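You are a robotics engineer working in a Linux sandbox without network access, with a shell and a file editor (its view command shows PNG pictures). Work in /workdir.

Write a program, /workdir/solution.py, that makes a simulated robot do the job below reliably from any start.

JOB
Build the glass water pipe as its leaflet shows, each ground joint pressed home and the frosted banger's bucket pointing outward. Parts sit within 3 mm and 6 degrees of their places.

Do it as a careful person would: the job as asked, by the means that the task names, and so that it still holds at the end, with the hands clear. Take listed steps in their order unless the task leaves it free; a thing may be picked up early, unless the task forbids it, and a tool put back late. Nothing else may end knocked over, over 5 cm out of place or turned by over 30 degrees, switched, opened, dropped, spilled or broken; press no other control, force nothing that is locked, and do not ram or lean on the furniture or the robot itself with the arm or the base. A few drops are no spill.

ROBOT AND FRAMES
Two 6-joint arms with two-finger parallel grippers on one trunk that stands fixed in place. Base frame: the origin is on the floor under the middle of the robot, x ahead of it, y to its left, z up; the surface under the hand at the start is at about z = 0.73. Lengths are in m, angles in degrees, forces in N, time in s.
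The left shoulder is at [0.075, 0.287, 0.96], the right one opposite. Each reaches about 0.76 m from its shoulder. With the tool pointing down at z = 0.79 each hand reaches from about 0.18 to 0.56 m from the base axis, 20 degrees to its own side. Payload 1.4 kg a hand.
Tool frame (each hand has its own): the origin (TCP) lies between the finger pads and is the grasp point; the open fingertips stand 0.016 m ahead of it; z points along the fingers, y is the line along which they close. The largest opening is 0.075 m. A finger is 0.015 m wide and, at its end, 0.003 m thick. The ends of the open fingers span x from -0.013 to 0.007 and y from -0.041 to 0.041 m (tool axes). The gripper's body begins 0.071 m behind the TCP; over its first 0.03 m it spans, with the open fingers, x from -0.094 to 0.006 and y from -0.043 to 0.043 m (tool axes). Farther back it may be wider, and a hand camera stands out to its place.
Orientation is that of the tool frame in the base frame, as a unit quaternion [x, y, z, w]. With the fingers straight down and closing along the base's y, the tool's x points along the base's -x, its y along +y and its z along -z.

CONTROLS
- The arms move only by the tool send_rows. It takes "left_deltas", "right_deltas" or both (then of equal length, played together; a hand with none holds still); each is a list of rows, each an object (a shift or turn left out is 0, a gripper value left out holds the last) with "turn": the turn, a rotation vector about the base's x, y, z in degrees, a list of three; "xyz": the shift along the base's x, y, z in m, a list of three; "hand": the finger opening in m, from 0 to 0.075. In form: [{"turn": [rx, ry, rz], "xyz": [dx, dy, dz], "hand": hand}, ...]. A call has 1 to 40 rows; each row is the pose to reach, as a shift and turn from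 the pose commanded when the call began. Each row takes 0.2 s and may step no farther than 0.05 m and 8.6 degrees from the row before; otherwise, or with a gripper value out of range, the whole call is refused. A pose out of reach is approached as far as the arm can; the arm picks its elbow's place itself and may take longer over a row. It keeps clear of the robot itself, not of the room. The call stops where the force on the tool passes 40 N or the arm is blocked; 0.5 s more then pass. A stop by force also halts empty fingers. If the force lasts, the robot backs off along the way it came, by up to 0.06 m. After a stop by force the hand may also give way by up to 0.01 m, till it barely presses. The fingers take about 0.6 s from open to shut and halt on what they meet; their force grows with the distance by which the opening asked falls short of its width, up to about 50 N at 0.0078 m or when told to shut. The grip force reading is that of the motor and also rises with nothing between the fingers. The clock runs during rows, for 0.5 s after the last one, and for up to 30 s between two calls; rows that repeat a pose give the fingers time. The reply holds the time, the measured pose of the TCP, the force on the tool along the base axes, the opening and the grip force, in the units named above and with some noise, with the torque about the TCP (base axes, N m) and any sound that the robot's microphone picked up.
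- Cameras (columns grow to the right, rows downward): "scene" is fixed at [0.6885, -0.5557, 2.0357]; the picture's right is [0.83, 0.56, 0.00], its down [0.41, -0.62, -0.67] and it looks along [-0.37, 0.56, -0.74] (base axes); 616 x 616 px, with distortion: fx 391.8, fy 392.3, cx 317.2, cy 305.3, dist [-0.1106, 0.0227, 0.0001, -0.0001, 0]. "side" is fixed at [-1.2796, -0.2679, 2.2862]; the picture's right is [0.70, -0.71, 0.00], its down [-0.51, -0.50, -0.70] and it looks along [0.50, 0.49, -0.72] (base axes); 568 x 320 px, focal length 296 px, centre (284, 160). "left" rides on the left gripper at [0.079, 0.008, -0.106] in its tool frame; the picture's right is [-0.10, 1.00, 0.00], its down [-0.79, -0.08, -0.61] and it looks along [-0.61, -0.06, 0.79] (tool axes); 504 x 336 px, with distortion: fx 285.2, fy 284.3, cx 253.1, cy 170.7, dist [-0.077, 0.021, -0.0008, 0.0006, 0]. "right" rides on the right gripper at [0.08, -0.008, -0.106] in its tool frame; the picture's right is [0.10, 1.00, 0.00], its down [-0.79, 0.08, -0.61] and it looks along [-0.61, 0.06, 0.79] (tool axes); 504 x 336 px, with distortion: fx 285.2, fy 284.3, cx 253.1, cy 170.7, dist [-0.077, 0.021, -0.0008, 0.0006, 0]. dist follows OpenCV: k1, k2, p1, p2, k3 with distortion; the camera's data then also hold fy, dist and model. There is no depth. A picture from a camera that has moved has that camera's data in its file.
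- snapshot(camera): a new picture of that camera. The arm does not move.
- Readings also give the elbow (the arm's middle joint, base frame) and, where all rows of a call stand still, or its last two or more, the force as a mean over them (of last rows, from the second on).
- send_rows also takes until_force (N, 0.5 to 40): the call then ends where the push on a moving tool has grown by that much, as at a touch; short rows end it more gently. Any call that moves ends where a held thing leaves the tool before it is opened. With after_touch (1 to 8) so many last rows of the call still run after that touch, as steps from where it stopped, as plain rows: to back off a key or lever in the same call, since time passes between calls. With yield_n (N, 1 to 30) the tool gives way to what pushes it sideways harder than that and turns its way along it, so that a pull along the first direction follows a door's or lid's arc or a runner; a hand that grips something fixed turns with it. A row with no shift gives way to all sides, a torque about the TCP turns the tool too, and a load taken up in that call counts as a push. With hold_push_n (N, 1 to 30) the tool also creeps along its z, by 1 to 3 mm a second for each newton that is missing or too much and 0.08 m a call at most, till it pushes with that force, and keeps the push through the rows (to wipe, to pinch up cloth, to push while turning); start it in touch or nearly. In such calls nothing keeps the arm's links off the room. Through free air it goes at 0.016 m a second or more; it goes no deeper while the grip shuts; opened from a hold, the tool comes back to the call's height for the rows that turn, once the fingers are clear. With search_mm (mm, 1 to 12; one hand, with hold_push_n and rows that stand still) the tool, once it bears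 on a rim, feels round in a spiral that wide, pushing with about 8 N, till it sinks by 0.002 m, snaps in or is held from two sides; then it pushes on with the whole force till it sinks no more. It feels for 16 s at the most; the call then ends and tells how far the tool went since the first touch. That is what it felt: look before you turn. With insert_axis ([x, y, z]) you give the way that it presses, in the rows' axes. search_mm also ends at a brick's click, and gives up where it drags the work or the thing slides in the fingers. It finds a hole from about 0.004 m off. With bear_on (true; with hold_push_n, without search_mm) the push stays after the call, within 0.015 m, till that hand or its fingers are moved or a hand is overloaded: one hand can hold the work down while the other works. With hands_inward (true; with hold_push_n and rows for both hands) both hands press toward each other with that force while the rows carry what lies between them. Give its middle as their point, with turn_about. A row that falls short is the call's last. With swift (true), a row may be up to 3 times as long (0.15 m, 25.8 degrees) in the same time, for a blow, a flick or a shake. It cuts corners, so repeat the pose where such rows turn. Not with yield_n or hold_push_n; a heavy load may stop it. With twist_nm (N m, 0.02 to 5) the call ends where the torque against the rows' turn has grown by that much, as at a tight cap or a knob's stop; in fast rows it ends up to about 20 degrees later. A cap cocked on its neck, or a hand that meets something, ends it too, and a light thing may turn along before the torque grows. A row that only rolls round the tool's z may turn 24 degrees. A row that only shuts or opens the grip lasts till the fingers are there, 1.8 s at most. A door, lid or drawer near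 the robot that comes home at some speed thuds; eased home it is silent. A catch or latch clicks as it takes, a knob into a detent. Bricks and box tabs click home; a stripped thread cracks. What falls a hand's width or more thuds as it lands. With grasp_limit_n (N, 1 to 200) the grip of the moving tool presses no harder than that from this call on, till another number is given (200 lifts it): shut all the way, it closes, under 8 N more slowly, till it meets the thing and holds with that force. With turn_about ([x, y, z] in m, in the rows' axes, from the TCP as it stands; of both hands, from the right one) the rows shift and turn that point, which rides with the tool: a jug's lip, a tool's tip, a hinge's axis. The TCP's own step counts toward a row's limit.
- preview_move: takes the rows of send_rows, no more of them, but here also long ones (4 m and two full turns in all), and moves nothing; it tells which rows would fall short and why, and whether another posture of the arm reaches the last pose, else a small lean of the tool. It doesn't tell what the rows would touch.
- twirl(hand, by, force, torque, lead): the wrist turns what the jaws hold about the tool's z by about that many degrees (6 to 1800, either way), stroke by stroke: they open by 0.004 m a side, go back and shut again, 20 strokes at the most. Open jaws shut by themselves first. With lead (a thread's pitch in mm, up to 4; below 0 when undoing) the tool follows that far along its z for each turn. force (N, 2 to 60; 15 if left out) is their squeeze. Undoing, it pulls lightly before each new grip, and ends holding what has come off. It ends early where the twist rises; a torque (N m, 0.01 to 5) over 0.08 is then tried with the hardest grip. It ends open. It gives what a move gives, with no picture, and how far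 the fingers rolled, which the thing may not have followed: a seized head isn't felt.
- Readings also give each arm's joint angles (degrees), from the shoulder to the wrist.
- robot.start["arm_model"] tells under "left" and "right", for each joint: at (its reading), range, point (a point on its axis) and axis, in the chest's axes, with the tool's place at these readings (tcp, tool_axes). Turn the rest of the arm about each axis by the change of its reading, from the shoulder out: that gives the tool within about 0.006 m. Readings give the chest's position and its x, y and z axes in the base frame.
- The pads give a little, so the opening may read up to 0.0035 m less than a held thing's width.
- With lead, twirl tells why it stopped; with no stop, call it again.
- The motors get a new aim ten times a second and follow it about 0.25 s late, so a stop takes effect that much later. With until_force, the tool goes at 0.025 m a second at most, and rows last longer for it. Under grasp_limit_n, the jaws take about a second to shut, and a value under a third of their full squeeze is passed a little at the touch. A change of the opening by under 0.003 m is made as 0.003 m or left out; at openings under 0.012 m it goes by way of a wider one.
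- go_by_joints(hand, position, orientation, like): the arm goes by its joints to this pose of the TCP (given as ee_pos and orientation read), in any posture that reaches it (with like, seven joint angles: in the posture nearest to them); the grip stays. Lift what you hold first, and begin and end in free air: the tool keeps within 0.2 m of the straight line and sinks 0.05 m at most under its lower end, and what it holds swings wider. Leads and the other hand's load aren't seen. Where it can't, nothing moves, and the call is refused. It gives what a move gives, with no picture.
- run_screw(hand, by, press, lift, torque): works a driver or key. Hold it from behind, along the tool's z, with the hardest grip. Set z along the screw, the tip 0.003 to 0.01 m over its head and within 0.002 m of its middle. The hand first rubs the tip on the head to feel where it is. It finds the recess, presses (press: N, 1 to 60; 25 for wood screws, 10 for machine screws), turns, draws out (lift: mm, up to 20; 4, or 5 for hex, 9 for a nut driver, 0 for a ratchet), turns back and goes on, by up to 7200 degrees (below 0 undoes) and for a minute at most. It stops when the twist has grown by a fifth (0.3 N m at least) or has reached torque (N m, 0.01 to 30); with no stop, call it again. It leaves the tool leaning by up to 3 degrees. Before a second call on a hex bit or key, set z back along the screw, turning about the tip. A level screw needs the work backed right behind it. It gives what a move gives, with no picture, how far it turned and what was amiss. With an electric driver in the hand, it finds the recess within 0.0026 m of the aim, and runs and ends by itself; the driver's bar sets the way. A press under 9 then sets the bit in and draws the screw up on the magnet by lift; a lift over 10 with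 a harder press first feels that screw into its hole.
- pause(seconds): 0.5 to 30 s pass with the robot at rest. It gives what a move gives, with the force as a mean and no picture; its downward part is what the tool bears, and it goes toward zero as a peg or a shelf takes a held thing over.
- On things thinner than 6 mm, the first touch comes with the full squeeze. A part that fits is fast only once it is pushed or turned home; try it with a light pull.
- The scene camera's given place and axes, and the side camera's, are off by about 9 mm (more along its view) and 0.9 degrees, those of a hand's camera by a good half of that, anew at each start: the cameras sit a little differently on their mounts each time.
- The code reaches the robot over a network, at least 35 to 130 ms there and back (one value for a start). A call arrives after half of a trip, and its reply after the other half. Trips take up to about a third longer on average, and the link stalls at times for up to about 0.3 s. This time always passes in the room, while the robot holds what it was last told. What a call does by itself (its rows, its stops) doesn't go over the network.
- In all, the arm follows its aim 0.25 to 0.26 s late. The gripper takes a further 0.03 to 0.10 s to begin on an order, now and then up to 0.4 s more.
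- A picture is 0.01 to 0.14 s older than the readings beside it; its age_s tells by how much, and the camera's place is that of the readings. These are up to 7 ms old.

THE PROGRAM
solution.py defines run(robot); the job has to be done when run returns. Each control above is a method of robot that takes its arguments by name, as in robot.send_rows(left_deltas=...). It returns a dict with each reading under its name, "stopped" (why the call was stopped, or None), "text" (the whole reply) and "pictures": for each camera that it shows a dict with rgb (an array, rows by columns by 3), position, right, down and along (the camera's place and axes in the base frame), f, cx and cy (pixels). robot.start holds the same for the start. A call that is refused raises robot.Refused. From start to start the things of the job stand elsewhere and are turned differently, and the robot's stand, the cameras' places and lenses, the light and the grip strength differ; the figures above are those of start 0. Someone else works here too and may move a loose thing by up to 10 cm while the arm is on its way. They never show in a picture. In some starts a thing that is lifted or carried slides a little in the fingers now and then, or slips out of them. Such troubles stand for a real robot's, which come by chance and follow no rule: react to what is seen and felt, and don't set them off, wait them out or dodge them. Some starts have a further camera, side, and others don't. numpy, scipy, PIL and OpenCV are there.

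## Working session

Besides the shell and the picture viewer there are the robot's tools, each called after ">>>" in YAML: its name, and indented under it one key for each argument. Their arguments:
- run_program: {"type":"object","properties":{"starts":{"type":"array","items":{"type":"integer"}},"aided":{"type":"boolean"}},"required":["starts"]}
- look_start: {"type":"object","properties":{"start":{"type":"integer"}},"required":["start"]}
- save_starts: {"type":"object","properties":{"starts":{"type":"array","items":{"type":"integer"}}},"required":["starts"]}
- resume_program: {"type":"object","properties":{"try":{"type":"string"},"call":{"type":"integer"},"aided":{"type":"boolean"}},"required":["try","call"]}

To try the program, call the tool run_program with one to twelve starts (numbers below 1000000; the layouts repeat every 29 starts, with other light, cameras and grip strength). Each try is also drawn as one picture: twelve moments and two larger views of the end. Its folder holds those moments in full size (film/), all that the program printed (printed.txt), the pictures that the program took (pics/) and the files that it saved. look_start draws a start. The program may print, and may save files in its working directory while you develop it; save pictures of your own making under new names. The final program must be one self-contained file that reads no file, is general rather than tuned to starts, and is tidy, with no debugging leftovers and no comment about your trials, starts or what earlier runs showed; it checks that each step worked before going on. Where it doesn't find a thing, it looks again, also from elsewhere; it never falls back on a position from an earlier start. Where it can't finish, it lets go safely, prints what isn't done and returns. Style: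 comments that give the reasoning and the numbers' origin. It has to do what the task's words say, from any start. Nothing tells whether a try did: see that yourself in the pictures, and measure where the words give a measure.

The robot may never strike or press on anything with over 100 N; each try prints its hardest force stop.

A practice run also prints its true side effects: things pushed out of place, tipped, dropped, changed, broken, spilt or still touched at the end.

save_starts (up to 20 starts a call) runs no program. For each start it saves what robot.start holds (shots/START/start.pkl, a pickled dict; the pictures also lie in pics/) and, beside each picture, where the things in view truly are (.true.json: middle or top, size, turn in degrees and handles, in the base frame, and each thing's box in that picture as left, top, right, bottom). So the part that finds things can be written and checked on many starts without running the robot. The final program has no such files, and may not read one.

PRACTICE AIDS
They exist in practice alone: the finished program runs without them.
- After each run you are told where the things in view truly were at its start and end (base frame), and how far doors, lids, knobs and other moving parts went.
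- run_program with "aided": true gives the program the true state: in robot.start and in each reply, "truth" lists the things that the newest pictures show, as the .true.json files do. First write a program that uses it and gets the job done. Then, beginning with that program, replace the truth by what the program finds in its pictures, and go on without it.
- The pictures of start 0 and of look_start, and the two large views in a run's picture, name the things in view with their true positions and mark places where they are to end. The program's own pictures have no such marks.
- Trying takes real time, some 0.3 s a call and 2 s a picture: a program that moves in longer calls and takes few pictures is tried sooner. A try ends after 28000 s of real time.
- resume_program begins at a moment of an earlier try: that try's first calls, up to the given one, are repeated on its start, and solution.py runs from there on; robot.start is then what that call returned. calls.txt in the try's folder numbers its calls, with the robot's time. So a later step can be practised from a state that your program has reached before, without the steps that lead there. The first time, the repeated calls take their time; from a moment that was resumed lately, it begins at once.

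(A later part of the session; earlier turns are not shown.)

```bash
cd /workdir; python3 - <<'E'
p='src/50_world.py';s=open(p).read()
s=s.replace('''    def fit(self, views, bodies):''','''    def agreement(self, views, body):
        """The share of the body's outline that the views show within 2 pixels; low where little of it is in view."""
        shown = [np.zeros(5, bool)]
        for view in views:
            _, pixels, normals, looks, _ = self.outlines(view, [body])
            if len(pixels):
                shown.append(view.edges(pixels, normals, looks, 2)[1] > 0)
        return np.concatenate(shown).mean()

    def fit(self, views, bodies):''')
open(p,'w').write(s)
E
cat > src/65_eyes.py <<'E'
# ----------------------------------------------------------------------------- finding things

# Spreads for World.loosen: mm along and degrees about x, y and z.
STANDING = np.array([1, 1, 0, 0, 0, 0.4])      # per mm by which a rack or the base may have slid
LYING = np.array([1, 1, 0.6, 1.5, 1.5, 2])     # the same for a loose part, which may lean on something
SLIPPING = np.array([1, 0.1, 1, 0.2, 1.5, 0.2])  # the same between the pads, in the tool's axes
IN_SOCKET = np.array([0.3, 0.3, 1, 0.8, 0.8, 1.5])


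class Window:
    """What a view shows around a place, on a square grid of rays, for judging one body's poses there."""

    def __init__(self, world, view, body, centre):
        camera = view.arm.camera
        self.body, self.eye = body, camera[:3, 3]
        self.weight = length(centre - self.eye) ** -2
        grid = np.transpose(combinations(*[np.linspace(-1.5, 1.5, 40) * body.radius] * 2))
        self.rays = unit(centre - self.eye + grid @ swing(UP, unit(centre - self.eye))[:, :2].T)
        pixels = view.project(camera, self.eye + self.rays)
        self.depth = np.where(view.inside(pixels) & (self.rays @ camera[:3, 2] > 0.5), np.inf, 0)
        for owner, solid, pose in world.screens(view.arm):
            if owner is not body:
                hit = first_hit([solid], pose, self.eye, self.rays)
                # In front of something with the same look, the body would not show either.
                self.depth = np.minimum(self.depth, np.where(np.isfinite(hit) & (solid.look in body.looks), 0, hit))
        self.chance = sum(view.chance(look, pixels[None])[0] for look in body.looks) * (self.depth > 0)

    def overlap(self, pose):
        """Area that both the pose and the picture give to the body, and area that either does."""
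        hit = first_hit(self.body.solids, pose, self.eye, self.rays)
        shows = hit < self.depth
        both, unseen = self.chance[shows].sum(), np.isfinite(hit).sum() - shows.sum()
        return self.weight * np.array([both, shows.sum() + self.chance.sum() - both + 0.05 * unseen + 1])


def likeness(windows, pose):
    both, either = sum(window.overlap(pose) for window in windows)
    return both / either


class Eyes:
    """Keeps the world's poses true to the hand cameras' pictures."""

    def __init__(self, world, hands):
        self.world, self.hands = world, hands

    def look(self, *arms):
        views = [self.hands.picture(arm) for arm in arms]
        self.update(views)
        return views

    def update(self, views):
        world = self.world
        bodies = [body for body in world.bodies.values() if not body.lost and body.solids is not LEAFLET]
        for body in bodies:
            if body.parent is None or isinstance(body.parent, Arm):
                self.doubt(body, 0.2 if body.parent is None else 0.6)
        world.fit(views, bodies)

    def doubt(self, body, by):
        """Allow for the body's having moved by some mm, in the ways that its support lets it."""
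        if isinstance(body.parent, Arm):
            self.world.loosen(body, by * SLIPPING, body.parent.pose)
        elif body.parent is not None:
            self.world.loosen(body, by * IN_SOCKET, body.pose)
        else:
            self.world.loosen(body, by * (LYING if body.name in SEATS else STANDING))

    def confirm(self, body, views):
        """Whether the views show the body where it is thought to be, after following a small move of it."""
        world = self.world
        for by in (4, 12):
            before, saved = world.agreement(views, body), world.save()
            if before > 0.7:
                break
            self.doubt(body, by)
            self.update(views)
            if world.agreement(views, body) < before + 0.1:
                world.restore(saved)
        return world.agreement(views, body) > 0.45

    def windows(self, body, views, centre):
        return [Window(self.world, view, body, centre) for view in views]

    def blobs(self, body, view):
        """Rays to the largest patches of the body's look that nothing known accounts for."""
        camera, chance = view.arm.camera, view.chances[body.solids[0].look].copy()
        rows, columns = np.nonzero(chance > 0.1)
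        rays = view.rays(camera, np.c_[columns, rows] * 2 + 0.5)
        for owner, solid, pose in self.world.screens(view.arm):
            if owner is not body and solid.look in body.looks:
                hit = np.isfinite(first_hit([solid], pose, camera[:3, 3], rays))
                chance[rows[hit], columns[hit]] = 0
        patches = cv2.GaussianBlur(chance, (0, 0), 2) > 0.3
        _, _, stats, centres = cv2.connectedComponentsWithStats(patches.astype(np.uint8))
        return view.rays(camera, centres[1 + np.argsort(-stats[1:, cv2.CC_STAT_AREA])[:3]] * 2 + 0.5)

    def guesses(self, body, eye, ray):
        """Stacks of poses that put the body's middle on the ray: one for the table, one for a rack's top."""
        if body.name in SEATS:
            rests = np.r_[rest_poses(body), frame(-body.middle * (1, 1, 0))[None]]
            poses = (upright((0, 0, 0), np.arange(18) * 20 * DEG)[:, None] @ rests).reshape(-1, 4, 4)
        else:
            poses = upright((0, 0, 0), np.arange(-30, 31, 15) * DEG)  # these face the robot, more or less
        for level in (0, RACK_TOP) if body.name in SEATS else (0,):
            heights = carry(poses, body.middle)[:, 2]
            spots = eye + np.outer((TABLE_Z + level + heights - eye[2]) / min(ray[2], -0.01), ray)
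            spot = spots.mean(0)
            on_rack = any(clearance_from(RACK, rack.pose, spot[None])[0] < body.radius
                          for rack in self.world.racks.values() if not rack.lost)
            if 0.15 < spot[0] < 0.95 and abs(spot[1]) < 0.75 and (on_rack or not level):
                yield spot, shifted(poses, spots - np.outer(heights, UP))

    @staticmethod
    def climb(body, windows, pose):
        """Slide and turn the pose on its support for as long as that makes it more like the pictures."""
        best, stride = likeness(windows, pose), 0.3
        while stride > 0.02:
            about = frame(carry(pose, body.middle))
            steps = np.r_[np.eye(3), -np.eye(3)] * stride
            tries = about @ upright(steps * (body.radius, body.radius, 0), steps[:, 2]) @ inverse(about) @ pose
            values = [likeness(windows, each) for each in tries]
            if max(values) > best + 0.002:
                best, pose = max(values), tries[np.argmax(values)]
            else:
                stride /= 2
        return best, pose

    def find(self, body, views, older=(), suits=lambda pose: True):
        """Search the views for the body, wherever it may rest. Older views help to tell the guesses apart."""
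        world, older = self.world, list(older)
        found = []
        for view in views:
            for ray in self.blobs(body, view):
                for spot, poses in self.guesses(body, view.arm.camera[:3, 3], ray):
                    windows = self.windows(body, views + older, spot)
                    values = np.array([likeness(windows, pose) for pose in poses])
                    found += [(values[k], poses[k], windows) for k in np.argsort(-values)[:8] if suits(poses[k])]
        found.sort(key=lambda guess: -guess[0])
        found = [self.climb(body, windows, pose) for value, pose, windows in found[:10] if value > 0.6 * found[0][0] > 0.07]
        found.sort(key=lambda guess: -guess[0])
        saved, results = world.save(), []
        for value, pose in found[:5 if body.name in SEATS else 1]:
            world.put(body, None, pose, 5 * LYING if body.name in SEATS else 30 * STANDING)
            if body.solids is not LEAFLET:
                world.fit(views + older, [body])
            results.append((likeness(self.windows(body, views + older, body.centre), body.pose), world.save()))
            world.restore(saved)
        value, best = max(results, key=lambda result: result[0], default=(0, None))
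        if value > 0.5:
            world.restore(best)
            self.update(views)
        return value > 0.5

    def fill_racks(self, parts, views):
        """Put those of the parts in their holes in the racks that the views show there."""
        world, saved = self.world, {part: (part.parent, part.local, part.missed) for part in parts}
        parts = [part for part in parts if not world.racks[SLOTS[part.name][0]].lost]
        for part in parts:
            rack = world.racks[SLOTS[part.name][0]]
            world.put(part, rack, rack.pose @ slot_pose(part.name), IN_SOCKET * (1, 1, 0.3, 1, 1, 1), rack.pose @ slot_pose(part.name))
        for part in [part for part in parts if likeness(self.windows(part, views, part.centre), part.pose) < 0.55]:
            part.parent, part.local, part.missed = saved[part]


def frozen(views):
    """The views with their cameras fixed where they stand now, for use after the arms have moved on."""
    for view in views:
        view.arm = copy.copy(view.arm)
    return views
E
cat > devload.py <<'E'
import pickle,sys,glob,os,subprocess,time
_src=''.join(open(f).read() for f in sorted(glob.glob('/workdir/src/[0-9]*.py')))
open('/tmp/lib_%d.py'%os.getpid(),'w').write(_src)
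exec(compile(_src,'/tmp/lib_%d.py'%os.getpid(),'exec'))
for _f in('devtruth.py','devrec.py'): exec(compile(open('/workdir/'+_f).read(),_f,'exec'))
from mont import mont
def load(run):
    p=glob.glob('/workdir/runs/%03d_*/rec.pkl'%run)[0] if isinstance(run,int) else run if run.endswith('.pkl') else '/workdir/runs/%s/rec.pkl'%run
    return pickle.load(open(p,'rb'))
def pic(e):
    c,p=next(iter(e['pics'].items()));p=dict(p);p['rgb']=cv2.imdecode(np.frombuffer(p['rgb'],np.uint8),1);return c,p
def restore(w,st):
    for s,a in w.arms.items():
        d=st['arms'][s];a.errors=d['errors'].copy();a.opening=d['opening'];a.set_read(d['read'])
    nodes={n.name:n for n in w.nodes}
    for b in w.bodies.values(): b.parent=b.local=None;b.missed=False
    for n,(p,l,*m) in st['bodies'].items():
        if n in w.bodies: b=w.bodies[n];b.parent=None if p is None else nodes[p];b.local=l;b.missed=bool(m and m[0])
PALETTE=np.array([(0,0,0),(200,200,200),(40,140,200),(90,60,60),(255,255,120),(0,0,255),(255,60,0),(0,160,0),(160,200,0),(200,0,130),(0,120,255),(0,255,255),(180,100,255),(120,120,120),(200,255,255)]+[(255,255,255)]*241,'u1')
def overlay(w,v,bodies=None,S=3,crop=None,spacing=3,flip=True,seg=False):
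    im=cv2.resize(v.rgb[...,::-1],None,fx=S,fy=S,interpolation=cv2.INTER_CUBIC)
    im=np.clip(im.astype('f')*200/np.percentile(im,90),0,255).astype('u1')
    if seg: im=cv2.resize((np.moveaxis(v.chances,0,2)@PALETTE[:15]).astype('u1'),im.shape[1::-1])
    P,u,n,l,o=w.outlines(v,bodies or [b for b in w.bodies.values() if not b.lost],spacing)
    if len(u):
        ok=v.edges(u,n,l,2)[1]>0
        for x,k in zip((u+.5)*S-.5,ok): cv2.circle(im,(int(x[0]*16),int(x[1]*16)),10,(0,255,255) if k else (255,0,255),-1,cv2.LINE_AA,4)
    if crop is not None:
        c,r=crop;c=np.clip((np.array(c)*S).astype(int),r*S,np.array(im.shape[1::-1])-r*S);im=im[c[1]-r*S:c[1]+r*S,c[0]-r*S:c[0]+r*S]
    return np.ascontiguousarray(im[::-1,::-1]) if flip else im
def shots(R): return [e for e in R['rec'] if e['call']=='snapshot']
class Bare(View):
    def __init__(s,arm,picture):
        global segment
        k=segment;segment=lambda rgb:None
        try: super().__init__(arm,picture)
        finally: segment=k
def view_of(w,e,cls=None):
    c,p=pic(e);return (cls or View)(w.arms[1 if c=='left' else -1],p)
def grid_rays(v,step=1):
    y,x=np.mgrid[0:336:step,0:504:step];return v.rays(v.arm.camera,np.c_[x.ravel(),y.ravel()].astype(float)),x.shape
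E
sed -i 's/None if b.local is None else b.local.copy()) for/None if b.local is None else b.local.copy(),b.missed) for/' devrec.py
sed -i 's/v=view_of(w,e);sp=\[\]/v=view_of(w,e,Bare);sp=[]/' labels.py
cat > t_survey.py <<'E'
from devload import *
def survey(run,show=False):
    R=load(run);E=shots(R);w=World();allt=[t for e in E[:8] for t in e['r']['truth']];eyes=Eyes(w,None);old=[];t0=time.time();ims=[];msg=''
    for k in range(3):
        vs=[]
        for e in E[2*k:2*k+2]:
            for s,a in w.arms.items(): d=e['before']['arms'][s];a.opening=d['opening'];a.set_read(d['read'])
            v=view_of(w,e);w.age(v.arm);vs.append(v)
        eyes.update(vs)
        if w.base.lost:
            for v in vs:
                if w.base.lost: eyes.find(w.base,[v])
            eyes.update(vs)
        for v in vs:
            s=v.arm.side
            if w.racks[s].lost: eyes.find(w.racks[s],[v],suits=lambda p:s*p[1,3]>.05)
        parts=[w.bodies[n] for n in SEATS]
        if k:
            eyes.fill_racks([p for p in parts if p.lost],vs+old);eyes.update(vs)
            for b in parts+[w.bodies['leaflet']]:
                if b.lost: eyes.find(b,vs,old)
        if show: ims+=[overlay(w,v,S=1,seg=g) for v in vs for g in(0,1)]
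        old+=frozen(vs)
    tb=truth_of(w.base,allt);off=np.array(tb['centre'][:2])-w.base.pose[:2,3]
    for b in w.bodies.values():
        if b.lost: msg+=' LOST '+b.name;continue
        t=truth_of(b,allt)
        if t is None: continue
        m=truth_misfit(b,t,b.pose)*1e3;m[:2]-=off*1e3
        if b.parent is None and b.name in SEATS or abs(m).max()>6: msg+=' | %s%s %s ag%.2f'%(b.name,'' if b.parent is None else '(slot)',np.round(m).astype(int),w.agreement(old,b))
    print(run,'%.1fs'%(time.time()-t0),'off',np.round(off*1e3),msg,flush=True)
    if show: mont(ims,4)
for r in sys.argv[1:]: survey(os.path.basename(r),len(sys.argv)==2)
E
export OMP_NUM_THREADS=1; cat net/v0.log; python3 export.py net/v0.pkl.part; python3 t_survey.py runs/014_start1
```

```text
params 72615 pictures 543 46
0.02 481 loss 1.5815 688 341 896 128 225 651 443 681 258 830 363 558 337 175 409
0.12 2971 loss 0.6286 947 606 923 578 610 707 813 840 602 873 532 762 660 677 434
0.22 5332 loss 0.5119 927 693 931 560 688 779 871 239 432 893 652 855 771 777 590
74010
014_start1 15.0s off [-4. -9.]  LOST long downstem LOST small ash catcher | round bowl [ 29  14 -30   2] ag0.52 LOST first diffuser LOST second diffuser | blue chamber(slot) [-8  1  0] ag0.92 | green chamber(slot) [6 1 0] ag0.68 | straight mouthpiece(slot) [-7  0  0] ag0.60 | frosted banger(slot) [-7  1  0 -1] ag0.70 | bubble cap(slot) [-6  2  0] ag0.83 | right rack [-7  2  0 -1] ag0.86
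```

View /tmp/a.png

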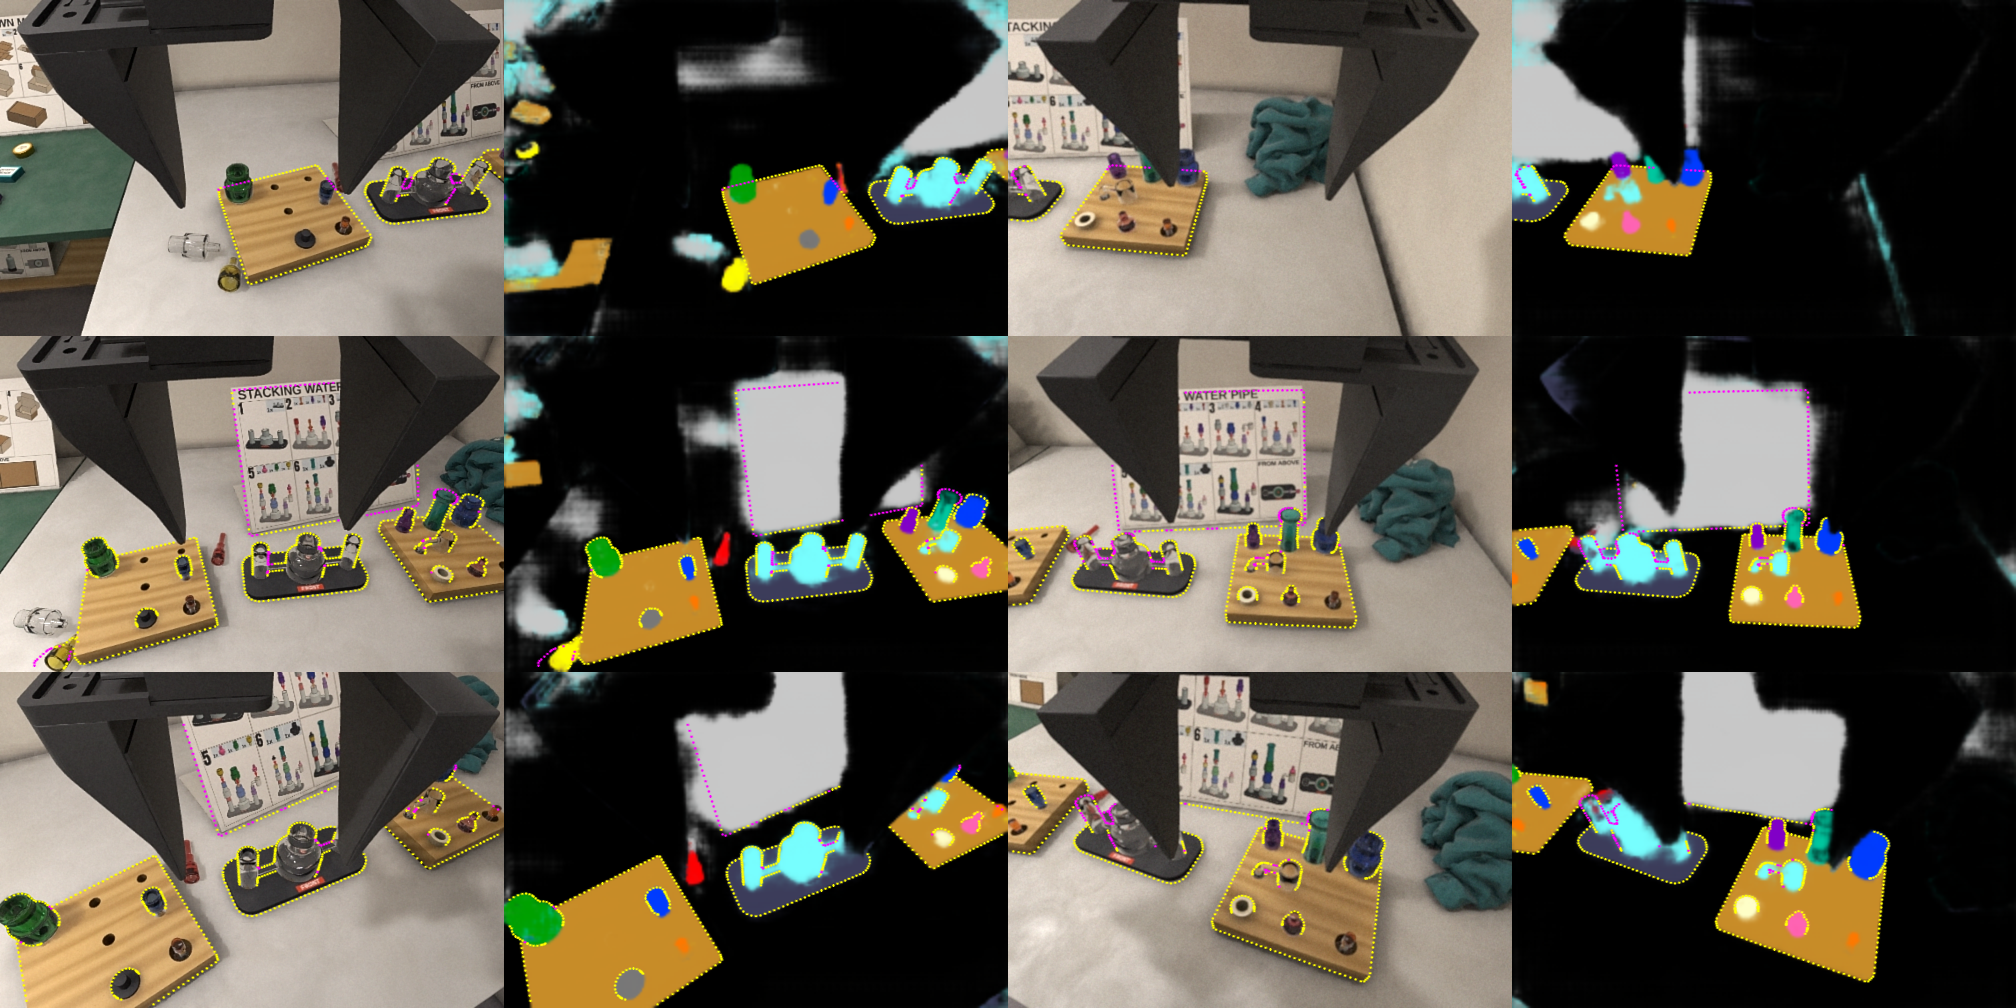

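```bash
cd /workdir; python3 - <<'E'
p='src/55_plan.py';s=open(p).read()
# room: keep-outs for the other arm's coming moves
s=s.replace('''    def room(self, arm, poses, opening, ignore=(), close=(), other_arm=True):
        """Clearance of the arm and its load at each tool pose. The fingertips may come
        6 mm nearer to the table and to the bodies in close, since a touch there is harmless."""''','''    def room(self, arm, poses, opening, ignore=(), close=(), sweep=(0,)):
        """Clearance of the arm and its load at each tool pose, with the other arm shifted by each of sweep. The
        fingertips may come 6 mm nearer to the table and to the bodies in close, since a touch there is harmless."""''')
s=s.replace('''        things += [(*group, -0.015) for group in world.arms[-arm.side].whole() if other_arm]''','''        things += [(solids, shifted(pose, by), -0.015) for solids, pose in world.arms[-arm.side].whole() for by in sweep]''')
s=s.replace('[part], close, False))','[part], close, ()))')
s=s.replace('def viewpoint(self, arm, target, distance, unlike=(), ignore=()):','def viewpoint(self, arm, target, distance, unlike=(), ignore=(), sweep=(0,)):')
s=s.replace('room = self.room(arm, tools, arm.opening)\n        hidden','room = self.room(arm, tools, arm.opening, sweep=sweep)\n        hidden')
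a=s.index('class Move:');b=s.index('class Planner')
s=s[:a]+'''class Move:
    """Taking a part with a grip (the tool's pose in its frame) and bringing it to the pose goal."""

    def __init__(self, merit, arm, grip, width, push, goal, to_seat):
        self.merit, self.arm, self.grip, self.width, self.push = merit, arm, grip, width, push
        self.goal, self.to_seat = goal, to_seat


'''+s[b:]
a=s.index('    def next_move(');b=s.index('    def viewpoint(')
s=s[:a]+'''    def move(self, merit, arm, part, k, start, goal, to_seat):
        """The move with the part's grip k, which was rated with the part spun to start and to goal."""
        grips, spin = self.grips[part.name], inverse(part.pose) @ start
        return Move(merit, arm, spin @ grips.poses[k], grips.widths[k], grips.pushes[k], goal @ inverse(spin), to_seat)

    def seat_worths(self, part, push=0):
        """For each arm: what each grip is worth for seating the part with this push, and the part's pose then."""
        grips, worths = self.grips[part.name], {}
        for arm in self.world.arms.values():
            merit, poses = self.rate_seat(arm, part, grips.poses, grips.widths)
            worths[arm] = np.where(grips.pushes >= push, merit + grips.worths, -np.inf), poses
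        return worths

    def stopovers(self, part, worths):
        """The places on the table from which the part is best taken to its seat, with that move's merit."""
        grips, places = self.grips[part.name], self.resting_places(part)
        onward = np.full(len(places), -9.0)
        for arm, (worth, _) in worths.items():
            few = self.spread_out(grips.poses, worth)
            if len(few):
                merit = self.rate(arm, part, places, grips.poses[few], grips.widths[few], LIFT)[0]
                onward = np.maximum(onward, (merit + worth[few]).max(1))
        best = np.argsort(-onward)[:60]
        return places[best], onward[best]

    def next_move(self, part, push=0):
        """The pick and the put-down that bring the part to its seat, or else to a place on the table
        from where a new grip will: a lying part is first turned so that it points at the arm."""
        grips, worths, moves = self.grips[part.name], self.seat_worths(part, push), []
        for arm, (worth, goals) in worths.items():
            fit = np.flatnonzero(worth > -np.inf)
            if len(fit):
                merit, starts = self.rate_pick(arm, part, grips.poses[fit], grips.widths[fit])
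                best = (merit + worth[fit]).argmax()
                moves.append(self.move(merit[best] + worth[fit[best]], arm, part, fit[best], starts[best], goals[fit[best]], True))
        if not self.world.in_socket(part) and all(move.merit < GOOD_ENOUGH for move in moves):
            places, onward = self.stopovers(part, worths)
            for arm in worths:
                picks, starts = self.rate_pick(arm, part, grips.poses, grips.widths)
                few = self.spread_out(grips.poses, picks + grips.worths)
                if len(few):
                    merit, goals = self.rate(arm, part, places, grips.poses[few], grips.widths[few], LIFT)
                    # The worse of the two moves counts most, and a regrasp has to gain something.
                    first = merit + (picks + grips.worths)[few] - 0.8
                    merit = 0.8 * np.minimum(first, onward[:, None]) + 0.1 * (first + onward[:, None]) - 0.5
                    place, k = np.unravel_index(merit.argmax(), merit.shape)
                    moves.append(self.move(merit.max(), arm, part, few[k], starts[few[k]], goals[place, k], False))
        return max((move for move in moves if move.merit > -5), default=None, key=lambda move: move.merit)

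    def put_down(self, part):
        """A pose on the table for the part as it sits in the hand now; None if there is none."""
        arm, (places, onward) = part.parent, self.stopovers(part, self.seat_worths(part))
        places, onward = np.r_[places, self.resting_places(part, 100)], np.r_[onward, np.zeros(100)]
        merit, goals = self.rate(arm, part, places, inverse(part.local)[None], np.array([arm.opening]), LIFT)
        best = (merit[:, 0] + np.maximum(onward[:len(places)], 0)).argmax()
        return goals[best, 0] if merit[best, 0] > -np.inf else None

'''+s[b:]
open(p,'w').write(s)
p='src/50_world.py';s=open(p).read()
s=s.replace('''    def put(self, body, parent''','''    def in_socket(self, part):
        return part.parent is self.bodies[SEATS[part.name][0]]

    def put(self, body, parent''',1)
open(p,'w').write(s)
E
cat > src/70_task.py <<'E'
# ----------------------------------------------------------------------------- the job

# Tool place (of the left hand), heading and pitch, from which the cameras together see the whole bench.
SURVEY = [((0.26, 0.42, 1.04), 0, 12), ((0.27, 0.18, 1.07), 0, 15), ((0.36, 0.20, 1.00), -17, 3),
          ((0.33, 0.42, 0.98), 10, -12), ((0.27, 0.16, 1.00), -10, -15), ((0.45, 0.32, 1.00), -25, 0)]
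GRIP_FORCE = 45  # N; holds against the 25 N that the tightest joint may need


class Setback(Exception):
    """A step did not come off. The part is then taken up anew from what the cameras show."""


class Builder:
    def __init__(self, robot):
        self.world = World()
        self.hands = Hands(robot, self.world)
        self.eyes = Eyes(self.world, self.hands)
        self.planner = Planner(self.world)
        self.arms = list(self.world.arms.values())
        self.parts = [self.world.bodies[name] for name in SEATS]
        self.home, self.push_needed = set(), dict.fromkeys(self.parts, 0)

    # ---- getting about

    def other(self, arm):
        return self.world.arms[-arm.side]

    def go(self, arm, pose, opening=None):
        """Take the tool to a pose by a clear way, with the other arm parked if it is in that way."""
        widest, other = max(arm.opening, opening or 0), self.other(arm)
        legs = self.planner.route(arm, pose, widest)
        if (legs is None or min(room.min() for _, room in legs) < 0.02) and not self.load(other) and self.park(other):
            legs = self.planner.route(arm, pose, widest)
        if legs is None:
            raise Setback("no clear way")
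        if not self.hands.follow(arm, legs, opening):
            raise Setback("the arm was stopped on its way")

    def park(self, arm):
        """Tells whether the arm had to move for it."""
        if length((arm.pose - PARK[arm.side])[:3, 3]) < 0.03:
            return False
        legs = self.planner.route(arm, PARK[arm.side], arm.opening)
        return legs is not None and self.hands.follow(arm, legs)

    def load(self, arm):
        return next((part for part in self.parts if part.parent is arm), None)

    def glide(self, arm, pose, **options):
        if not self.hands.glide(arm, pose, **options):
            raise Setback("the arm was stopped: %s" % self.hands.reply["stopped"])

    def aim_at(self, arm, target, distance, **options):
        """Bring a free hand's camera to bear on the target. Tells whether there was a way to."""
        pose = self.planner.viewpoint(arm, target, distance, **options)
        legs = None if pose is None else self.planner.route(arm, pose, 0.075)
        return legs is not None and self.hands.follow(arm, legs, 0.075)

    # ---- finding the parts

    def survey(self, wanted):
        """Look over the bench from one place after another until all that is wanted has been found."""
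        world, eyes, older = self.world, self.eyes, []
        free = [arm for arm in self.arms if not self.load(arm)]
        for (x, y, z), yaw, pitch in SURVEY:
            for arm in free:
                legs = self.planner.route(arm, frame((x, y * arm.side, z), tool_axes(yaw * arm.side * DEG, pitch * DEG)), 0.075)
                if legs is not None:
                    self.hands.follow(arm, legs, 0.075)
            views = eyes.look(*free)
            # Until both cameras have seen the base, they disagree by centimetres, so each is taken alone.
            for view in views:
                if world.base.lost and eyes.find(world.base, [view]):
                    eyes.update(views)
            for view in views:
                side = view.arm.side
                if world.racks[side].lost:
                    eyes.find(world.racks[side], [view], suits=lambda pose: side * pose[1, 3] > 0.05)
            if older:
                eyes.fill_racks([part for part in self.parts if part.lost and part not in self.home], views + older)
                for body in [body for body in wanted if body.lost and body not in self.home]:
                    eyes.find(body, views, older)
            older += frozen(views)
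            if not any(body.lost for body in wanted):
                return True
        return False

    def examine(self, body, target=None):
        """Look at a body closely from two sides. Tells whether it is there, or was found nearby."""
        older, sights, there = [], [], False
        for _ in range(2):
            spot = body.centre if target is None else target
            for arm in sorted(self.arms, key=lambda arm: length(spot - SHOULDER[arm.side])):
                if not self.load(arm) and self.aim_at(arm, spot, 0.12 + 1.4 * body.radius, unlike=sights, ignore=[body]):
                    views = self.eyes.look(arm)
                    there = not body.lost and self.eyes.confirm(body, views)
                    if body.parent is None and body not in self.home and (not there or body.name in SEATS):
                        there = self.eyes.find(body, views, older) or there
                    sights.append(spot - arm.camera[:3, 3])
                    older += frozen(views)
                    break
        return there

    def locate(self, body):
        """Make sure of where a body is that stands free, or that was not at its place."""
        for _ in range(2):
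            if body.known and not body.lost and body.parent is not None:
                return
            if body.known:
                self.world.put(body, None, body.pose, 0 * LYING)
                self.eyes.doubt(body, 2)
                if self.examine(body):
                    return
            body.missed = True
            if not self.survey([body]):
                break
        raise Setback("%s not found" % body.name)

    def expect(self, body, views):
        """Check that the views show the body and what bears it, or else note what is missing."""
        support = body
        while support.parent is not None:
            support = support.parent
        if self.world.agreement(views, body) < 0.7:
            self.eyes.confirm(support, views)
        if not self.eyes.confirm(body, views):
            gone = support if self.world.agreement(views, support) < 0.3 else body
            gone.missed = True
            raise Setback("%s is not where it was" % gone.name)

    # ---- handling

    def take(self, part, move):
        """Close the fingers on the part, correcting the aim by the hand's own camera as it comes nearer."""
        arm, hands, world = move.arm, self.hands, self.world
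        self.go(arm, backed_off(part.pose @ move.grip), move.width + SPARE)
        planned = part.centre
        self.expect(part, self.eyes.look(arm))
        if length(part.centre - planned) > 0.012:
            raise Setback("it is not where the grip was planned for")
        hands.settle(arm, backed_off(part.pose @ move.grip, BACK_OFF - 0.01), 2 * MM)
        self.glide(arm, part.pose @ move.grip, stride=0.01)
        for _ in range(3):
            self.eyes.look(arm)
            if length(between(arm.pose, part.pose @ move.grip)[0]) < 1 * MM:
                break
            hands.settle(arm, part.pose @ move.grip, tries=2)
        hands.fingers(arm, 0, grasp_limit_n=GRIP_FORCE)
        # The pads give by up to 3.5 mm, and the glass is not quite the round shape that it is taken for.
        if not -6 * MM < arm.opening - move.width < 2.5 * MM:
            self.let_go(arm, move.width)
            part.missed = part not in self.home and not world.in_socket(part)
            raise Setback("the fingers did not close on it as planned")
        # The pads centre the part and square it to them; only its place and tilt along them remain as seen.
        shift, rotvec = between(frame(), inverse(arm.pose) @ part.pose @ move.grip)
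        held = arm.pose @ frame(shift * (1, 0, 1), turn(rotvec * (0, 1, 0))) @ inverse(move.grip)
        world.put(part, arm, held, (1.5, 0.5, 1.5, 1.5, 3, 1.5), arm.pose)

    def let_go(self, arm, width):
        self.hands.fingers(arm, width + SPARE)
        self.hands.glide(arm, backed_off(arm.pose))

    def watch(self, part, arms):
        """Look at the part in the hand, which may have slid between the fingers or out of them."""
        views = self.eyes.look(*arms)
        if not self.holds(part):
            raise Setback("it slipped out of the fingers")
        self.eyes.confirm(part, views)
        return views

    def holds(self, part):
        """The thinnest stretch of any part is 8 mm across."""
        return isinstance(part.parent, Arm) and part.parent.opening > 5 * MM

    def lower(self, part, goal, height):
        """Lower the part until it is this high over its goal. Tells whether it got there without meeting anything."""
        arm = part.parent
        for _ in range(4):
            left = (part.pose - goal)[2, 3] - height
            if left < 1.5 * MM:
                return True
            self.glide(arm, shifted(arm.pose, -left * UP), stride=0.005, still=3)
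            if self.hands.force(arm)[2] > 4:
                break
        return False

    def set_down(self, part, goal):
        arm = part.parent
        self.go(arm, shifted(goal, 0.03 * UP) @ inverse(part.local))
        for height in (0.015, 0.006):
            self.watch(part, [arm])
            self.hands.settle(arm, shifted(goal, height * UP) @ inverse(part.local), 2 * MM)
        self.lower(part, goal, -2 * MM)
        self.world.put(part, None, shifted(part.pose, (goal - part.pose)[2, 3] * UP), 2 * LYING)
        self.let_go(arm, arm.opening)

    # ---- making a joint

    def seat_for(self, part, goal):
        """The part's seat as now known; a round part keeps the spin of goal."""
        seat = self.world.seat(part)
        return frame(seat[:3, 3], goal[:3, :3]) if part.round else seat

    def enter(self, part, goal, cameras):
        """Line the part's foot up over the socket's mouth and lower it in. A foot that lands on the rim is lifted
        and tried again, offset by the miss that the cameras show, or else to each side in turn."""
        arm, (parent, _, depth) = part.parent, SEATS[part.name]
        parent, depth, offset = self.world.bodies[parent], depth * MM, np.zeros(3)

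        def over(height):
            return shifted(self.seat_for(part, goal), offset + height * UP) @ inverse(part.local)

        for attempt in range(7):
            for height in (0.012, 0.005, 0.004) if attempt == 0 else (0.009, 0.004):
                self.expect(parent, self.watch(part, cameras))
                self.hands.settle(arm, over(depth + height), 0.6 * MM)
            self.lower(part, self.world.seat(part), max(depth - 0.009, 0))
            self.watch(part, cameras)
            miss = (part.pose - self.world.seat(part))[:3, 3]
            if miss[2] < depth - 4 * MM:
                return
            self.eyes.doubt(self.world.base, 0.5)
            self.glide(arm, shifted(arm.pose, 0.008 * UP))
            side = 1.5 * MM * np.array([np.cos(attempt * 2.4), np.sin(attempt * 2.4), 0])
            offset = offset - 0.7 * miss * (1, 1, 0) if length(miss[:2]) > 1.2 * MM and attempt % 2 == 0 else side
        raise Setback("its foot did not find the socket")

    def press_home(self, part, goal, push):
        """Lower the part to its seat and press with growing force until the joint snaps home."""
        arm, hands, snaps = part.parent, self.hands, self.hands.snaps
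        if (part.pose - self.world.seat(part))[2, 3] > 8 * MM:
            self.glide(arm, shifted(self.seat_for(part, goal), 5 * MM * UP) @ inverse(part.local), stride=0.005, still=3)
        if hands.force(arm)[2] < 4:
            self.lower(part, self.world.seat(part), -4 * MM)
        rest, resting, added = hands.aim[arm], hands.force(arm)[2], 0
        most = 6 if part.name in DROP_IN else min(push, 26)
        while hands.snaps == snaps and added + resting < most - 1:
            before, added = added, min(added + 4, most - resting)
            if not hands.press(arm, rest, part.pose[:3, 3], [(before + added) / 2] + [added] * 4):
                raise Setback("the push was stopped: %s" % hands.reply["stopped"])
        hands.press(arm, rest, part.pose[:3, 3], np.linspace(added, 1 - resting, 4)[1:])
        return hands.snaps > snaps

    def join(self, part, move):
        """Bring the held part to its seat, while the other hand's camera watches from the side."""
        arm, world = move.arm, self.world
        parent, _, depth = SEATS[part.name]
        parent, depth, snaps = world.bodies[parent], depth * MM, self.hands.snaps
        cameras = [arm]
        if (part.pose - world.seat(part))[2, 3] > depth or length((part.pose - world.seat(part))[:2, 3]) > 0.01:
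            self.go(arm, shifted(self.seat_for(part, move.goal), (depth + 0.025) * UP) @ inverse(part.local))
            self.watch(part, cameras)
            mouth, down = carry(world.seat(part), (depth + 0.005) * UP), -(depth + 0.025) * UP
            if self.aim_at(self.other(arm), mouth, 0.19, unlike=[mouth - arm.camera[:3, 3], UP], ignore=[part, parent],
                           sweep=(0, down, down - BACK_OFF * arm.pose[:3, 2])):
                cameras.append(self.other(arm))
            self.enter(part, move.goal, cameras)
        self.press_home(part, move.goal, move.push)
        self.eyes.doubt(world.base, 0.7)
        self.watch(part, cameras)
        held, seat = part.pose, world.seat(part)
        world.put(part, parent, frame(seat[:3, 3], swing(held[:3, 2], seat[:3, 2]) @ held[:3, :3]), 1.5 * IN_SOCKET, seat)
        self.let_go(arm, move.width)
        self.eyes.doubt(world.base, 0.3)
        there = self.eyes.confirm(part, self.eyes.look(*cameras))
        if self.hands.snaps > snaps or part.name in DROP_IN and there and self.sits_right(part):
            self.home.add(part)
        else:
            part.missed, self.push_needed[part] = not there, 25
            raise Setback("it has not gone home")

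    def sits_right(self, part):
        seat = self.world.seat(part)
        return length((part.pose - seat)[:3, 3]) < 3 * MM and angle_between(part.pose[:3, 2], seat[:3, 2]) < 5 * DEG

    def recover(self, part):
        """Leave nothing in the hands and both arms parked."""
        arm = part.parent
        if isinstance(arm, Arm):
            if self.holds(part):
                self.hands.glide(arm, shifted(arm.pose, 0.03 * UP))
                self.park(self.other(arm))
                goal = self.planner.put_down(part)
                if goal is not None:
                    self.set_down(part, goal)
            else:
                part.parent = part.local = None
        for arm in self.arms:
            self.park(arm)

    def install(self, part):
        """One try at a part, by way of up to two stopovers on the table."""
        for _ in range(3):
            for body in (self.world.base, self.world.racks[SLOTS[part.name][0]]):
                if body.lost:
                    self.locate(body)
            self.locate(part)
            move = self.planner.next_move(part, self.push_needed[part] * self.world.in_socket(part))
            if move is None:
                raise Setback("no grip on it is within reach")
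            in_socket = self.world.in_socket(part)
            self.take(part, move)
            if not in_socket:
                self.glide(move.arm, shifted(move.arm.pose, LIFT * UP), stride=0.01)
                self.watch(part, [move.arm])
            if move.to_seat:
                self.join(part, move)
                self.park(self.other(move.arm))
                return
            self.set_down(part, move.goal)

    def build(self):
        self.survey(list(self.world.bodies.values()))
        for step in STEPS:
            for _ in range(5):
                for part in [self.world.bodies[name] for name in step if self.world.bodies[name] not in self.home]:
                    try:
                        self.install(part)
                    except Setback as setback:
                        print("%s: %s" % (part.name, setback))
                        self.recover(part)
            if any(self.world.bodies[name] not in self.home for name in step):
                break
        for arm in self.arms:
            self.park(arm)


def run(robot):
    builder = Builder(robot)
    builder.build()
    left = [part.name for part in builder.parts if part not in builder.home]
    print("Not done: " + ", ".join(left) if left else "The pipe is built.")
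E
cat net/v0.log
```

```text
params 72615 pictures 543 46
0.02 481 loss 1.5815 688 341 896 128 225 651 443 681 258 830 363 558 337 175 409
0.12 2971 loss 0.6286 947 606 923 578 610 707 813 840 602 873 532 762 660 677 434
0.22 5332 loss 0.5119 927 693 931 560 688 779 871 239 432 893 652 855 771 777 590
```

```bash
cd /workdir; cat > mk.sh <<'E'
#!/bin/bash
# development build: library + recorder + a script
cat src/[0-9]*.py devrec.py devtruth.py "$@" > solution.py; python3 -c "import ast;ast.parse(open('solution.py').read())"
E
cat > devtask.py <<'E'
# ---- tracing (development only)
import traceback
LOG=[];CUR={'part':None,'robot':None}
def log(*a): r=CUR['robot'];LOG.append('%4d %6.1f '%(r.n,r.clock)+' '.join(str(x) for x in a))
def mm(v): return '['+' '.join('%.1f'%(x*1e3) for x in v)+']'
def nm(x): return getattr(x,'name',None)
def traced(cls,name,after=None,before=None):
    f=getattr(cls,name)
    def g(s,*a,**k):
        if before: before(s,*a,**k)
        t=time.process_time();r=f(s,*a,**k)
        if after:
            try: after(s,r,time.process_time()-t,*a,**k)
            except Exception: log(traceback.format_exc())
        return r
    setattr(cls,name,g)
def t_pic(s,r,dt,arm):
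    for t in getattr(CUR['robot'],'last_truth',[]): CUR['truth'].append(t)
def t_look(s,views,dt,*arms):
    w=s.world;p=CUR['part'];out='look %s %.1fs'%('+'.join(a.name[0] for a in arms),dt);T=CUR['truth'][::-1]
    if p is not None and not p.lost and not w.base.lost:
        par=w.bodies[SEATS[p.name][0]];t=truth_of(p,T);out+=' ag %.2f'%w.agreement(views,p)
        ref=par if isinstance(p.parent,Arm) and length((p.pose-w.seat(p))[:2,3])<.02 or p.parent is par else p.parent if isinstance(p.parent,Body) else None
        if t:
            e=truth_misfit(p,t,p.pose);tr=ref and truth_of(ref,T)
            if tr: e[:3]-=truth_misfit(ref,tr,ref.pose)[:3]
            out+=' err%s%s tilt true %s est %.1f'%('/'+ref.name if tr else '',mm(e),t['tilt'],angle_between(p.pose[:3,2],UP)/DEG)
        if ref is par: out+=' left %s pag %.2f'%(mm((p.pose-w.seat(p))[:3,3]),w.agreement(views,par))
        if isinstance(p.parent,Arm): out+=' inhand %s'%mm(carry(p.local,p.middle))
    log('   ',out)
def t_install(s,p): CUR['part']=p;CUR['robot'].tag=p.name;log('=====',p.name,'on',nm(p.parent))
def t_move(s,m,dt,p,push=0):
    if m is None: return log('  plan none %.1fs'%dt)
    T=p.pose@m.grip;G=m.goal@m.grip;f=lambda T:'yaw %d pitch %d'%(heading(-T[:3,0]+T[:3,2])/DEG,angle_between(T[:3,2],-UP)/DEG*np.sign(-T[2,0]))
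    log('  plan %.1fs'%dt,m.arm.name,'seat' if m.to_seat else 'table %s'%mm(m.goal[:3,3]),'merit %.2f'%m.merit,'grip',mm(m.grip[:3,3]),'w %.0f'%(m.width*1e3),'pick',f(T),'put',f(G))
def t_play(s,r,dt,arm,aims,opening=None,**k):
    b=brief(s.reply)
    if b or arm.name+'_mean force' in s.reply and len(aims)<14: log('      play',arm.name[0],len(aims),'F',np.round(s.force(arm),1),'op %.1f'%(arm.opening*1e3),b[:160])
def t_find(s,r,dt,b,*a,**k):
    t=r and truth_of(b,CUR['truth'][::-1]);log('  find',b.name,r,'%.1fs'%dt,mm(truth_misfit(b,t,b.pose)) if t else '')
traced(Hands,'picture',t_pic);traced(Eyes,'look',t_look,lambda s,*a:CUR.update(truth=[]));traced(Builder,'install',None,t_install);traced(Planner,'next_move',t_move);traced(Hands,'play',t_play);traced(Eyes,'find',t_find)
traced(Eyes,'confirm',lambda s,r,dt,b,v:(not r or dt>.15) and log('    confirm',b.name,r,'%.2f'%s.world.agreement(v,b)))
for _n in('survey','examine','take','set_down','enter','press_home','let_go','recover','aim_at','park'):
    traced(Builder,_n,(lambda n:lambda s,r,dt,*a,**k:n in('aim_at','examine','survey','press_home') and (r is False or n=='press_home') and log('  ->',n,r))(_n),(lambda n:lambda s,*a,**k:n not in('aim_at','park') and log('  '+n,nm(a[0]) or ''))(_n))
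_print=print
def print(*a): log('PRINT',*a);_print('%d'%CUR['robot'].n,*a)
def run(robot):
    robot=CUR['robot']=Spy(robot);t0=time.time()
    try:
        b=Builder(robot);robot.world=b.world;robot.hands=b.hands
        if 'dev_setup' in globals(): dev_setup(b,robot)
        b.build();left=[p.name for p in b.parts if p not in b.home]
        print('left',left,'clock %d'%robot.clock,'cpu %d'%time.process_time(),'real %d'%(time.time()-t0),'pics',sum(e['call']=='snapshot' for e in REC))
    except Exception: print(traceback.format_exc()[-700:])
    finally: robot.save();open('log.txt','w').write('\n'.join(LOG)+'\n')
E
cat > t_plan.py <<'E'
from devload import *
rng=np.random.default_rng(int(sys.argv[1]));w=World();P=Planner(w)
st=load('data/015_start29.pkl')[-1]['state']
def f(T): return 'yaw %d pitch %d'%(heading(-T[:3,0]+T[:3,2])/DEG,angle_between(T[:3,2],-UP)/DEG*np.sign(-T[2,0]))
for n in sys.argv[2:]:
  for trial in range(3):
    restore(w,st);p=w.bodies[n]
    for m in SEATS:
        b=w.bodies[m];w.put(b,w.racks[SLOTS[m][0]],w.racks[SLOTS[m][0]].pose@slot_pose(m),0*LYING)
    for m in SEATS:
        if m==n: break
        w.put(w.bodies[m],w.bodies[SEATS[m][0]],w.seat(w.bodies[m]),0*LYING)
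    rack=w.racks[SLOTS[n][0]]
    while True:
        T=upright(rack.pose[:3,3]+np.r_[rng.uniform(-.18,.18,2),0],rng.uniform(-3.14,3.14))@rest_poses(p)[0]
        if .28<T[0,3]<.6 and min(clearance_from(b.solids,b.pose,carry(T,p.skin)).min() for b in w.known_bodies() if b is not p)>.01: break
    w.put(p,None,T,0*LYING);out='%s at %s head %d:'%(n,np.round(p.centre[:2],2),heading(T[:3,2])/DEG)
    for k in range(3):
        t=time.time();m=P.next_move(p)
        if m is None: out+=' NONE';break
        out+=' [%.1fs %s %.1f %s -> %s %s]'%(time.time()-t,m.arm.name,m.merit,f(p.pose@m.grip),f(m.goal@m.grip),'seat' if m.to_seat else 'tilt %d'%(angle_between(m.goal[:3,2],UP)/DEG))
        if m.to_seat: break
        w.put(p,None,m.goal,0*LYING)
    print(out,flush=True)
E
export OMP_NUM_THREADS=1; python3 t_plan.py 0 "long downstem" "reclaim catcher" "short downstem" "round bowl" "small ash catcher" "banger liner" "second diffuser" "frosted banger"
```

```text
long downstem at [0.56 0.4 ] head 1: [1.5s left 2.6 yaw -7 pitch 25 -> yaw -67 pitch 20 tilt 84] [1.2s right 3.9 yaw -67 pitch -29 -> yaw 44 pitch 54 seat]
long downstem at [0.54 0.11] head -97: [1.9s left 3.2 yaw 82 pitch 0 -> yaw -59 pitch 0 tilt 84] [1.3s right 4.0 yaw 120 pitch -39 -> yaw 45 pitch 44 seat]
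long downstem at [0.29 0.41] head -165: [1.6s left 2.9 yaw 14 pitch -10 -> yaw -124 pitch -10 tilt 84] [1.3s right 3.9 yaw 55 pitch -9 -> yaw 29 pitch 74 seat]
reclaim catcher at [ 0.3  -0.21] head -127: [6.7s right 1.5 yaw 58 pitch 28 -> yaw -30 pitch -64 seat]
reclaim catcher at [ 0.43 -0.13] head -23: [7.1s right 2.7 yaw -23 pitch -15 -> yaw -14 pitch 74 seat]
reclaim catcher at [ 0.57 -0.37] head -135: [7.1s right 3.2 yaw 44 pitch 45 -> yaw 130 pitch -44 tilt 0] [2.9s right 4.9 yaw 40 pitch 15 -> yaw 30 pitch 14 seat]
short downstem at [0.31 0.42] head 21: [0.9s left 3.9 yaw 21 pitch -17 -> yaw -59 pitch 64 seat]
short downstem at [0.3  0.44] head 131: [0.9s left 4.0 yaw 131 pitch -37 -> yaw -30 pitch 44 seat]
short downstem at [0.38 0.45] head 179: [1.5s left 3.4 yaw 0 pitch 7 -> yaw -73 pitch 7 tilt 82] [1.0s right 4.1 yaw 106 pitch -37 -> yaw 45 pitch 44 seat]
round bowl at [0.57 0.27] head -87: [0.8s left 3.7 yaw -57 pitch -21 -> yaw -29 pitch 54 seat]
round bowl at [0.56 0.14] head -97: [0.8s left 3.4 yaw -75 pitch -15 -> yaw 0 pitch 64 seat]
round bowl at [0.56 0.45] head 5: [5.9s left 2.6 yaw 5 pitch 12 -> yaw 14 pitch 84 seat]
small ash catcher at [0.54 0.45] head -15: [2.1s left 3.5 yaw -15 pitch 15 -> yaw -59 pitch 15 tilt 89] [1.8s right 4.1 yaw -59 pitch -35 -> yaw 44 pitch 54 seat]
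small ash catcher at [0.52 0.43] head 95: [1.6s left 3.7 yaw 95 pitch -15 -> yaw 14 pitch 74 seat]
small ash catcher at [0.55 0.18] head 44: [2.1s left 3.4 yaw 44 pitch 15 -> yaw -42 pitch 15 tilt 89] [1.8s right 4.0 yaw -42 pitch -35 -> yaw 14 pitch 54 seat]
banger liner at [ 0.4  -0.12] head 15: NONE
banger liner at [ 0.59 -0.4 ] head -48: NONE
banger liner at [ 0.28 -0.31] head 154: NONE
second diffuser at [ 0.57 -0.27] head 123: NONE
second diffuser at [ 0.57 -0.16] head -119: NONE
second diffuser at [ 0.56 -0.36] head 50: NONE
frosted banger at [ 0.4  -0.12] head 41: NONE
frosted banger at [ 0.44 -0.42] head -167: NONE
frosted banger at [ 0.46 -0.45] head 117: NONE
```

```bash
cd /workdir; cat > /tmp/d.py <<'E'
from devload import *
rng=np.random.default_rng(0);w=World();P=Planner(w)
st=load('data/015_start29.pkl')[-1]['state']
for n in SEATS:
    restore(w,st);p=w.bodies[n]
    for m in SEATS:
        b=w.bodies[m];w.put(b,w.racks[SLOTS[m][0]],w.racks[SLOTS[m][0]].pose@slot_pose(m),0*LYING)
    for m in SEATS:
        if m==n: break
        w.put(w.bodies[m],w.bodies[SEATS[m][0]],w.seat(w.bodies[m]),0*LYING)
    g=P.grips[n];pitch=np.round(angle_between(g.poses[:,:3,2],-UP)/DEG*np.sign(-g.poses[:,2,0]))
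    W=P.seat_worths(p);best=np.maximum(*[x[0] for x in W.values()])
    R=rest_poses(p)
    print(n,len(pitch),'pitch',pitch.min(),pitch.max(),'seatable',pitch[best>-9].min(),pitch[best>-9].max(),'rests',[(round(angle_between(r[:3,2],UP)/DEG),round(P.steadiness(p,r)/DEG)) for r in R])
    T=shifted(R[0],(.3,-.1,TABLE_Z));T=upright((.33,-.12,TABLE_Z),-1.5)@R[0];w.put(p,None,T,0*LYING)
    m,_=P.rate_pick(w.arms[-1],p,g.poses,g.widths);print('    pickable',sorted(set(pitch[m>-9].astype(int).tolist())))
E
export OMP_NUM_THREADS=1; cp /tmp/d.py t_d.py; python3 t_d.py
```

```text
first diffuser 288 pitch -125.0 125.0 seatable -65.0 75.0 rests [(99, 0), (0, 30), (180, 12)]
    pickable [-115, -105, 65, 75, 85, 95, 105, 115, 125]
reclaim catcher 434 pitch -135.0 125.0 seatable -65.0 85.0 rests [(90, 0), (0, 13), (180, 17)]
    pickable [-115, -105, -95, -85, 55, 65, 75, 85, 95, 105, 115, 125]
long downstem 324 pitch -135.0 125.0 seatable -65.0 75.0 rests [(84, 0), (180, 17), (0, 7)]
    pickable [-105, -95, -85, 45, 55, 65, 75, 85, 95, 105, 115, 125]
blue chamber 443 pitch -135.0 125.0 seatable -65.0 85.0 rests [(90, 0), (180, 24), (0, 17)]
    pickable [-115, -105, -95, -85, 45, 55, 65, 75, 85, 95, 105, 115, 125]
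frosted banger 3226 pitch -135.0 125.0 seatable -65.0 75.0 rests [(108, 32), (108, 32), (90, 7), (90, 7), (148, 1), (148, 1), (112, -8), (112, -8), (41, -9), (41, -9), (90, -41), (90, -41), (24, 10), (24, 10), (90, -8), (90, -8)]
    pickable [-135, -125, -115, -105, -95, -85, -75, 75, 85, 95, 105, 115, 125]
small ash catcher 429 pitch -135.0 125.0 seatable -65.0 85.0 rests [(90, 0), (59, -11), (0, 8), (180, 16)]
    pickable [-115, -105, -95, -85, 45, 55, 65, 75, 85, 95, 105, 115, 125]
second diffuser 288 pitch -125.0 125.0 seatable -65.0 85.0 rests [(99, 0), (0, 30), (180, 12)]
    pickable [-115, -105, 65, 75, 85, 95, 105, 115, 125]
banger liner 320 pitch -135.0 125.0 seatable -65.0 85.0 rests [(80, 0), (180, 41), (0, 26)]
    pickable [-105, -95, -85, -75, 45, 55, 65, 75, 85, 95, 105, 115]
short downstem 324 pitch -135.0 125.0 seatable -65.0 85.0 rests [(82, 0), (180, 19), (0, 10)]
    pickable [-105, -95, -85, -75, 45, 55, 65, 75, 85, 95, 105, 115]
green chamber 443 pitch -135.0 125.0 seatable -65.0 85.0 rests [(90, 0), (180, 24), (0, 17)]
    pickable [-115, -105, -95, -85, 45, 55, 65, 75, 85, 95, 105, 115, 125]
bubble cap 366 pitch -135.0 125.0 seatable -65.0 85.0 rests [(108, 0), (51, -1), (0, 19), (180, 16)]
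    pickable [-135, -125, -115, -105, 65, 75, 85, 95, 105, 115, 125]
round bowl 324 pitch -135.0 125.0 seatable -65.0 85.0 rests [(72, 0), (180, 32), (0, 13)]
    pickable [-95, -85, -75, -65, 35, 45, 55, 65, 75, 85, 95, 105, 115]
bowl lid 29 pitch -55.0 105.0 seatable -55.0 95.0 rests [(0, 37), (122, 0), (180, 24), (53, 0), (90, -1)]
    pickable [-45, -35, -25, -15, -5, 5, 15, 25, 35, 45]
straight mouthpiece 381 pitch -135.0 125.0 seatable -65.0 95.0 rests [(89, 0), (0, 14), (180, 21)]
    pickable [-125, -115, -105, -95, -85, 55, 65, 75, 85, 95, 105, 115, 125]
```

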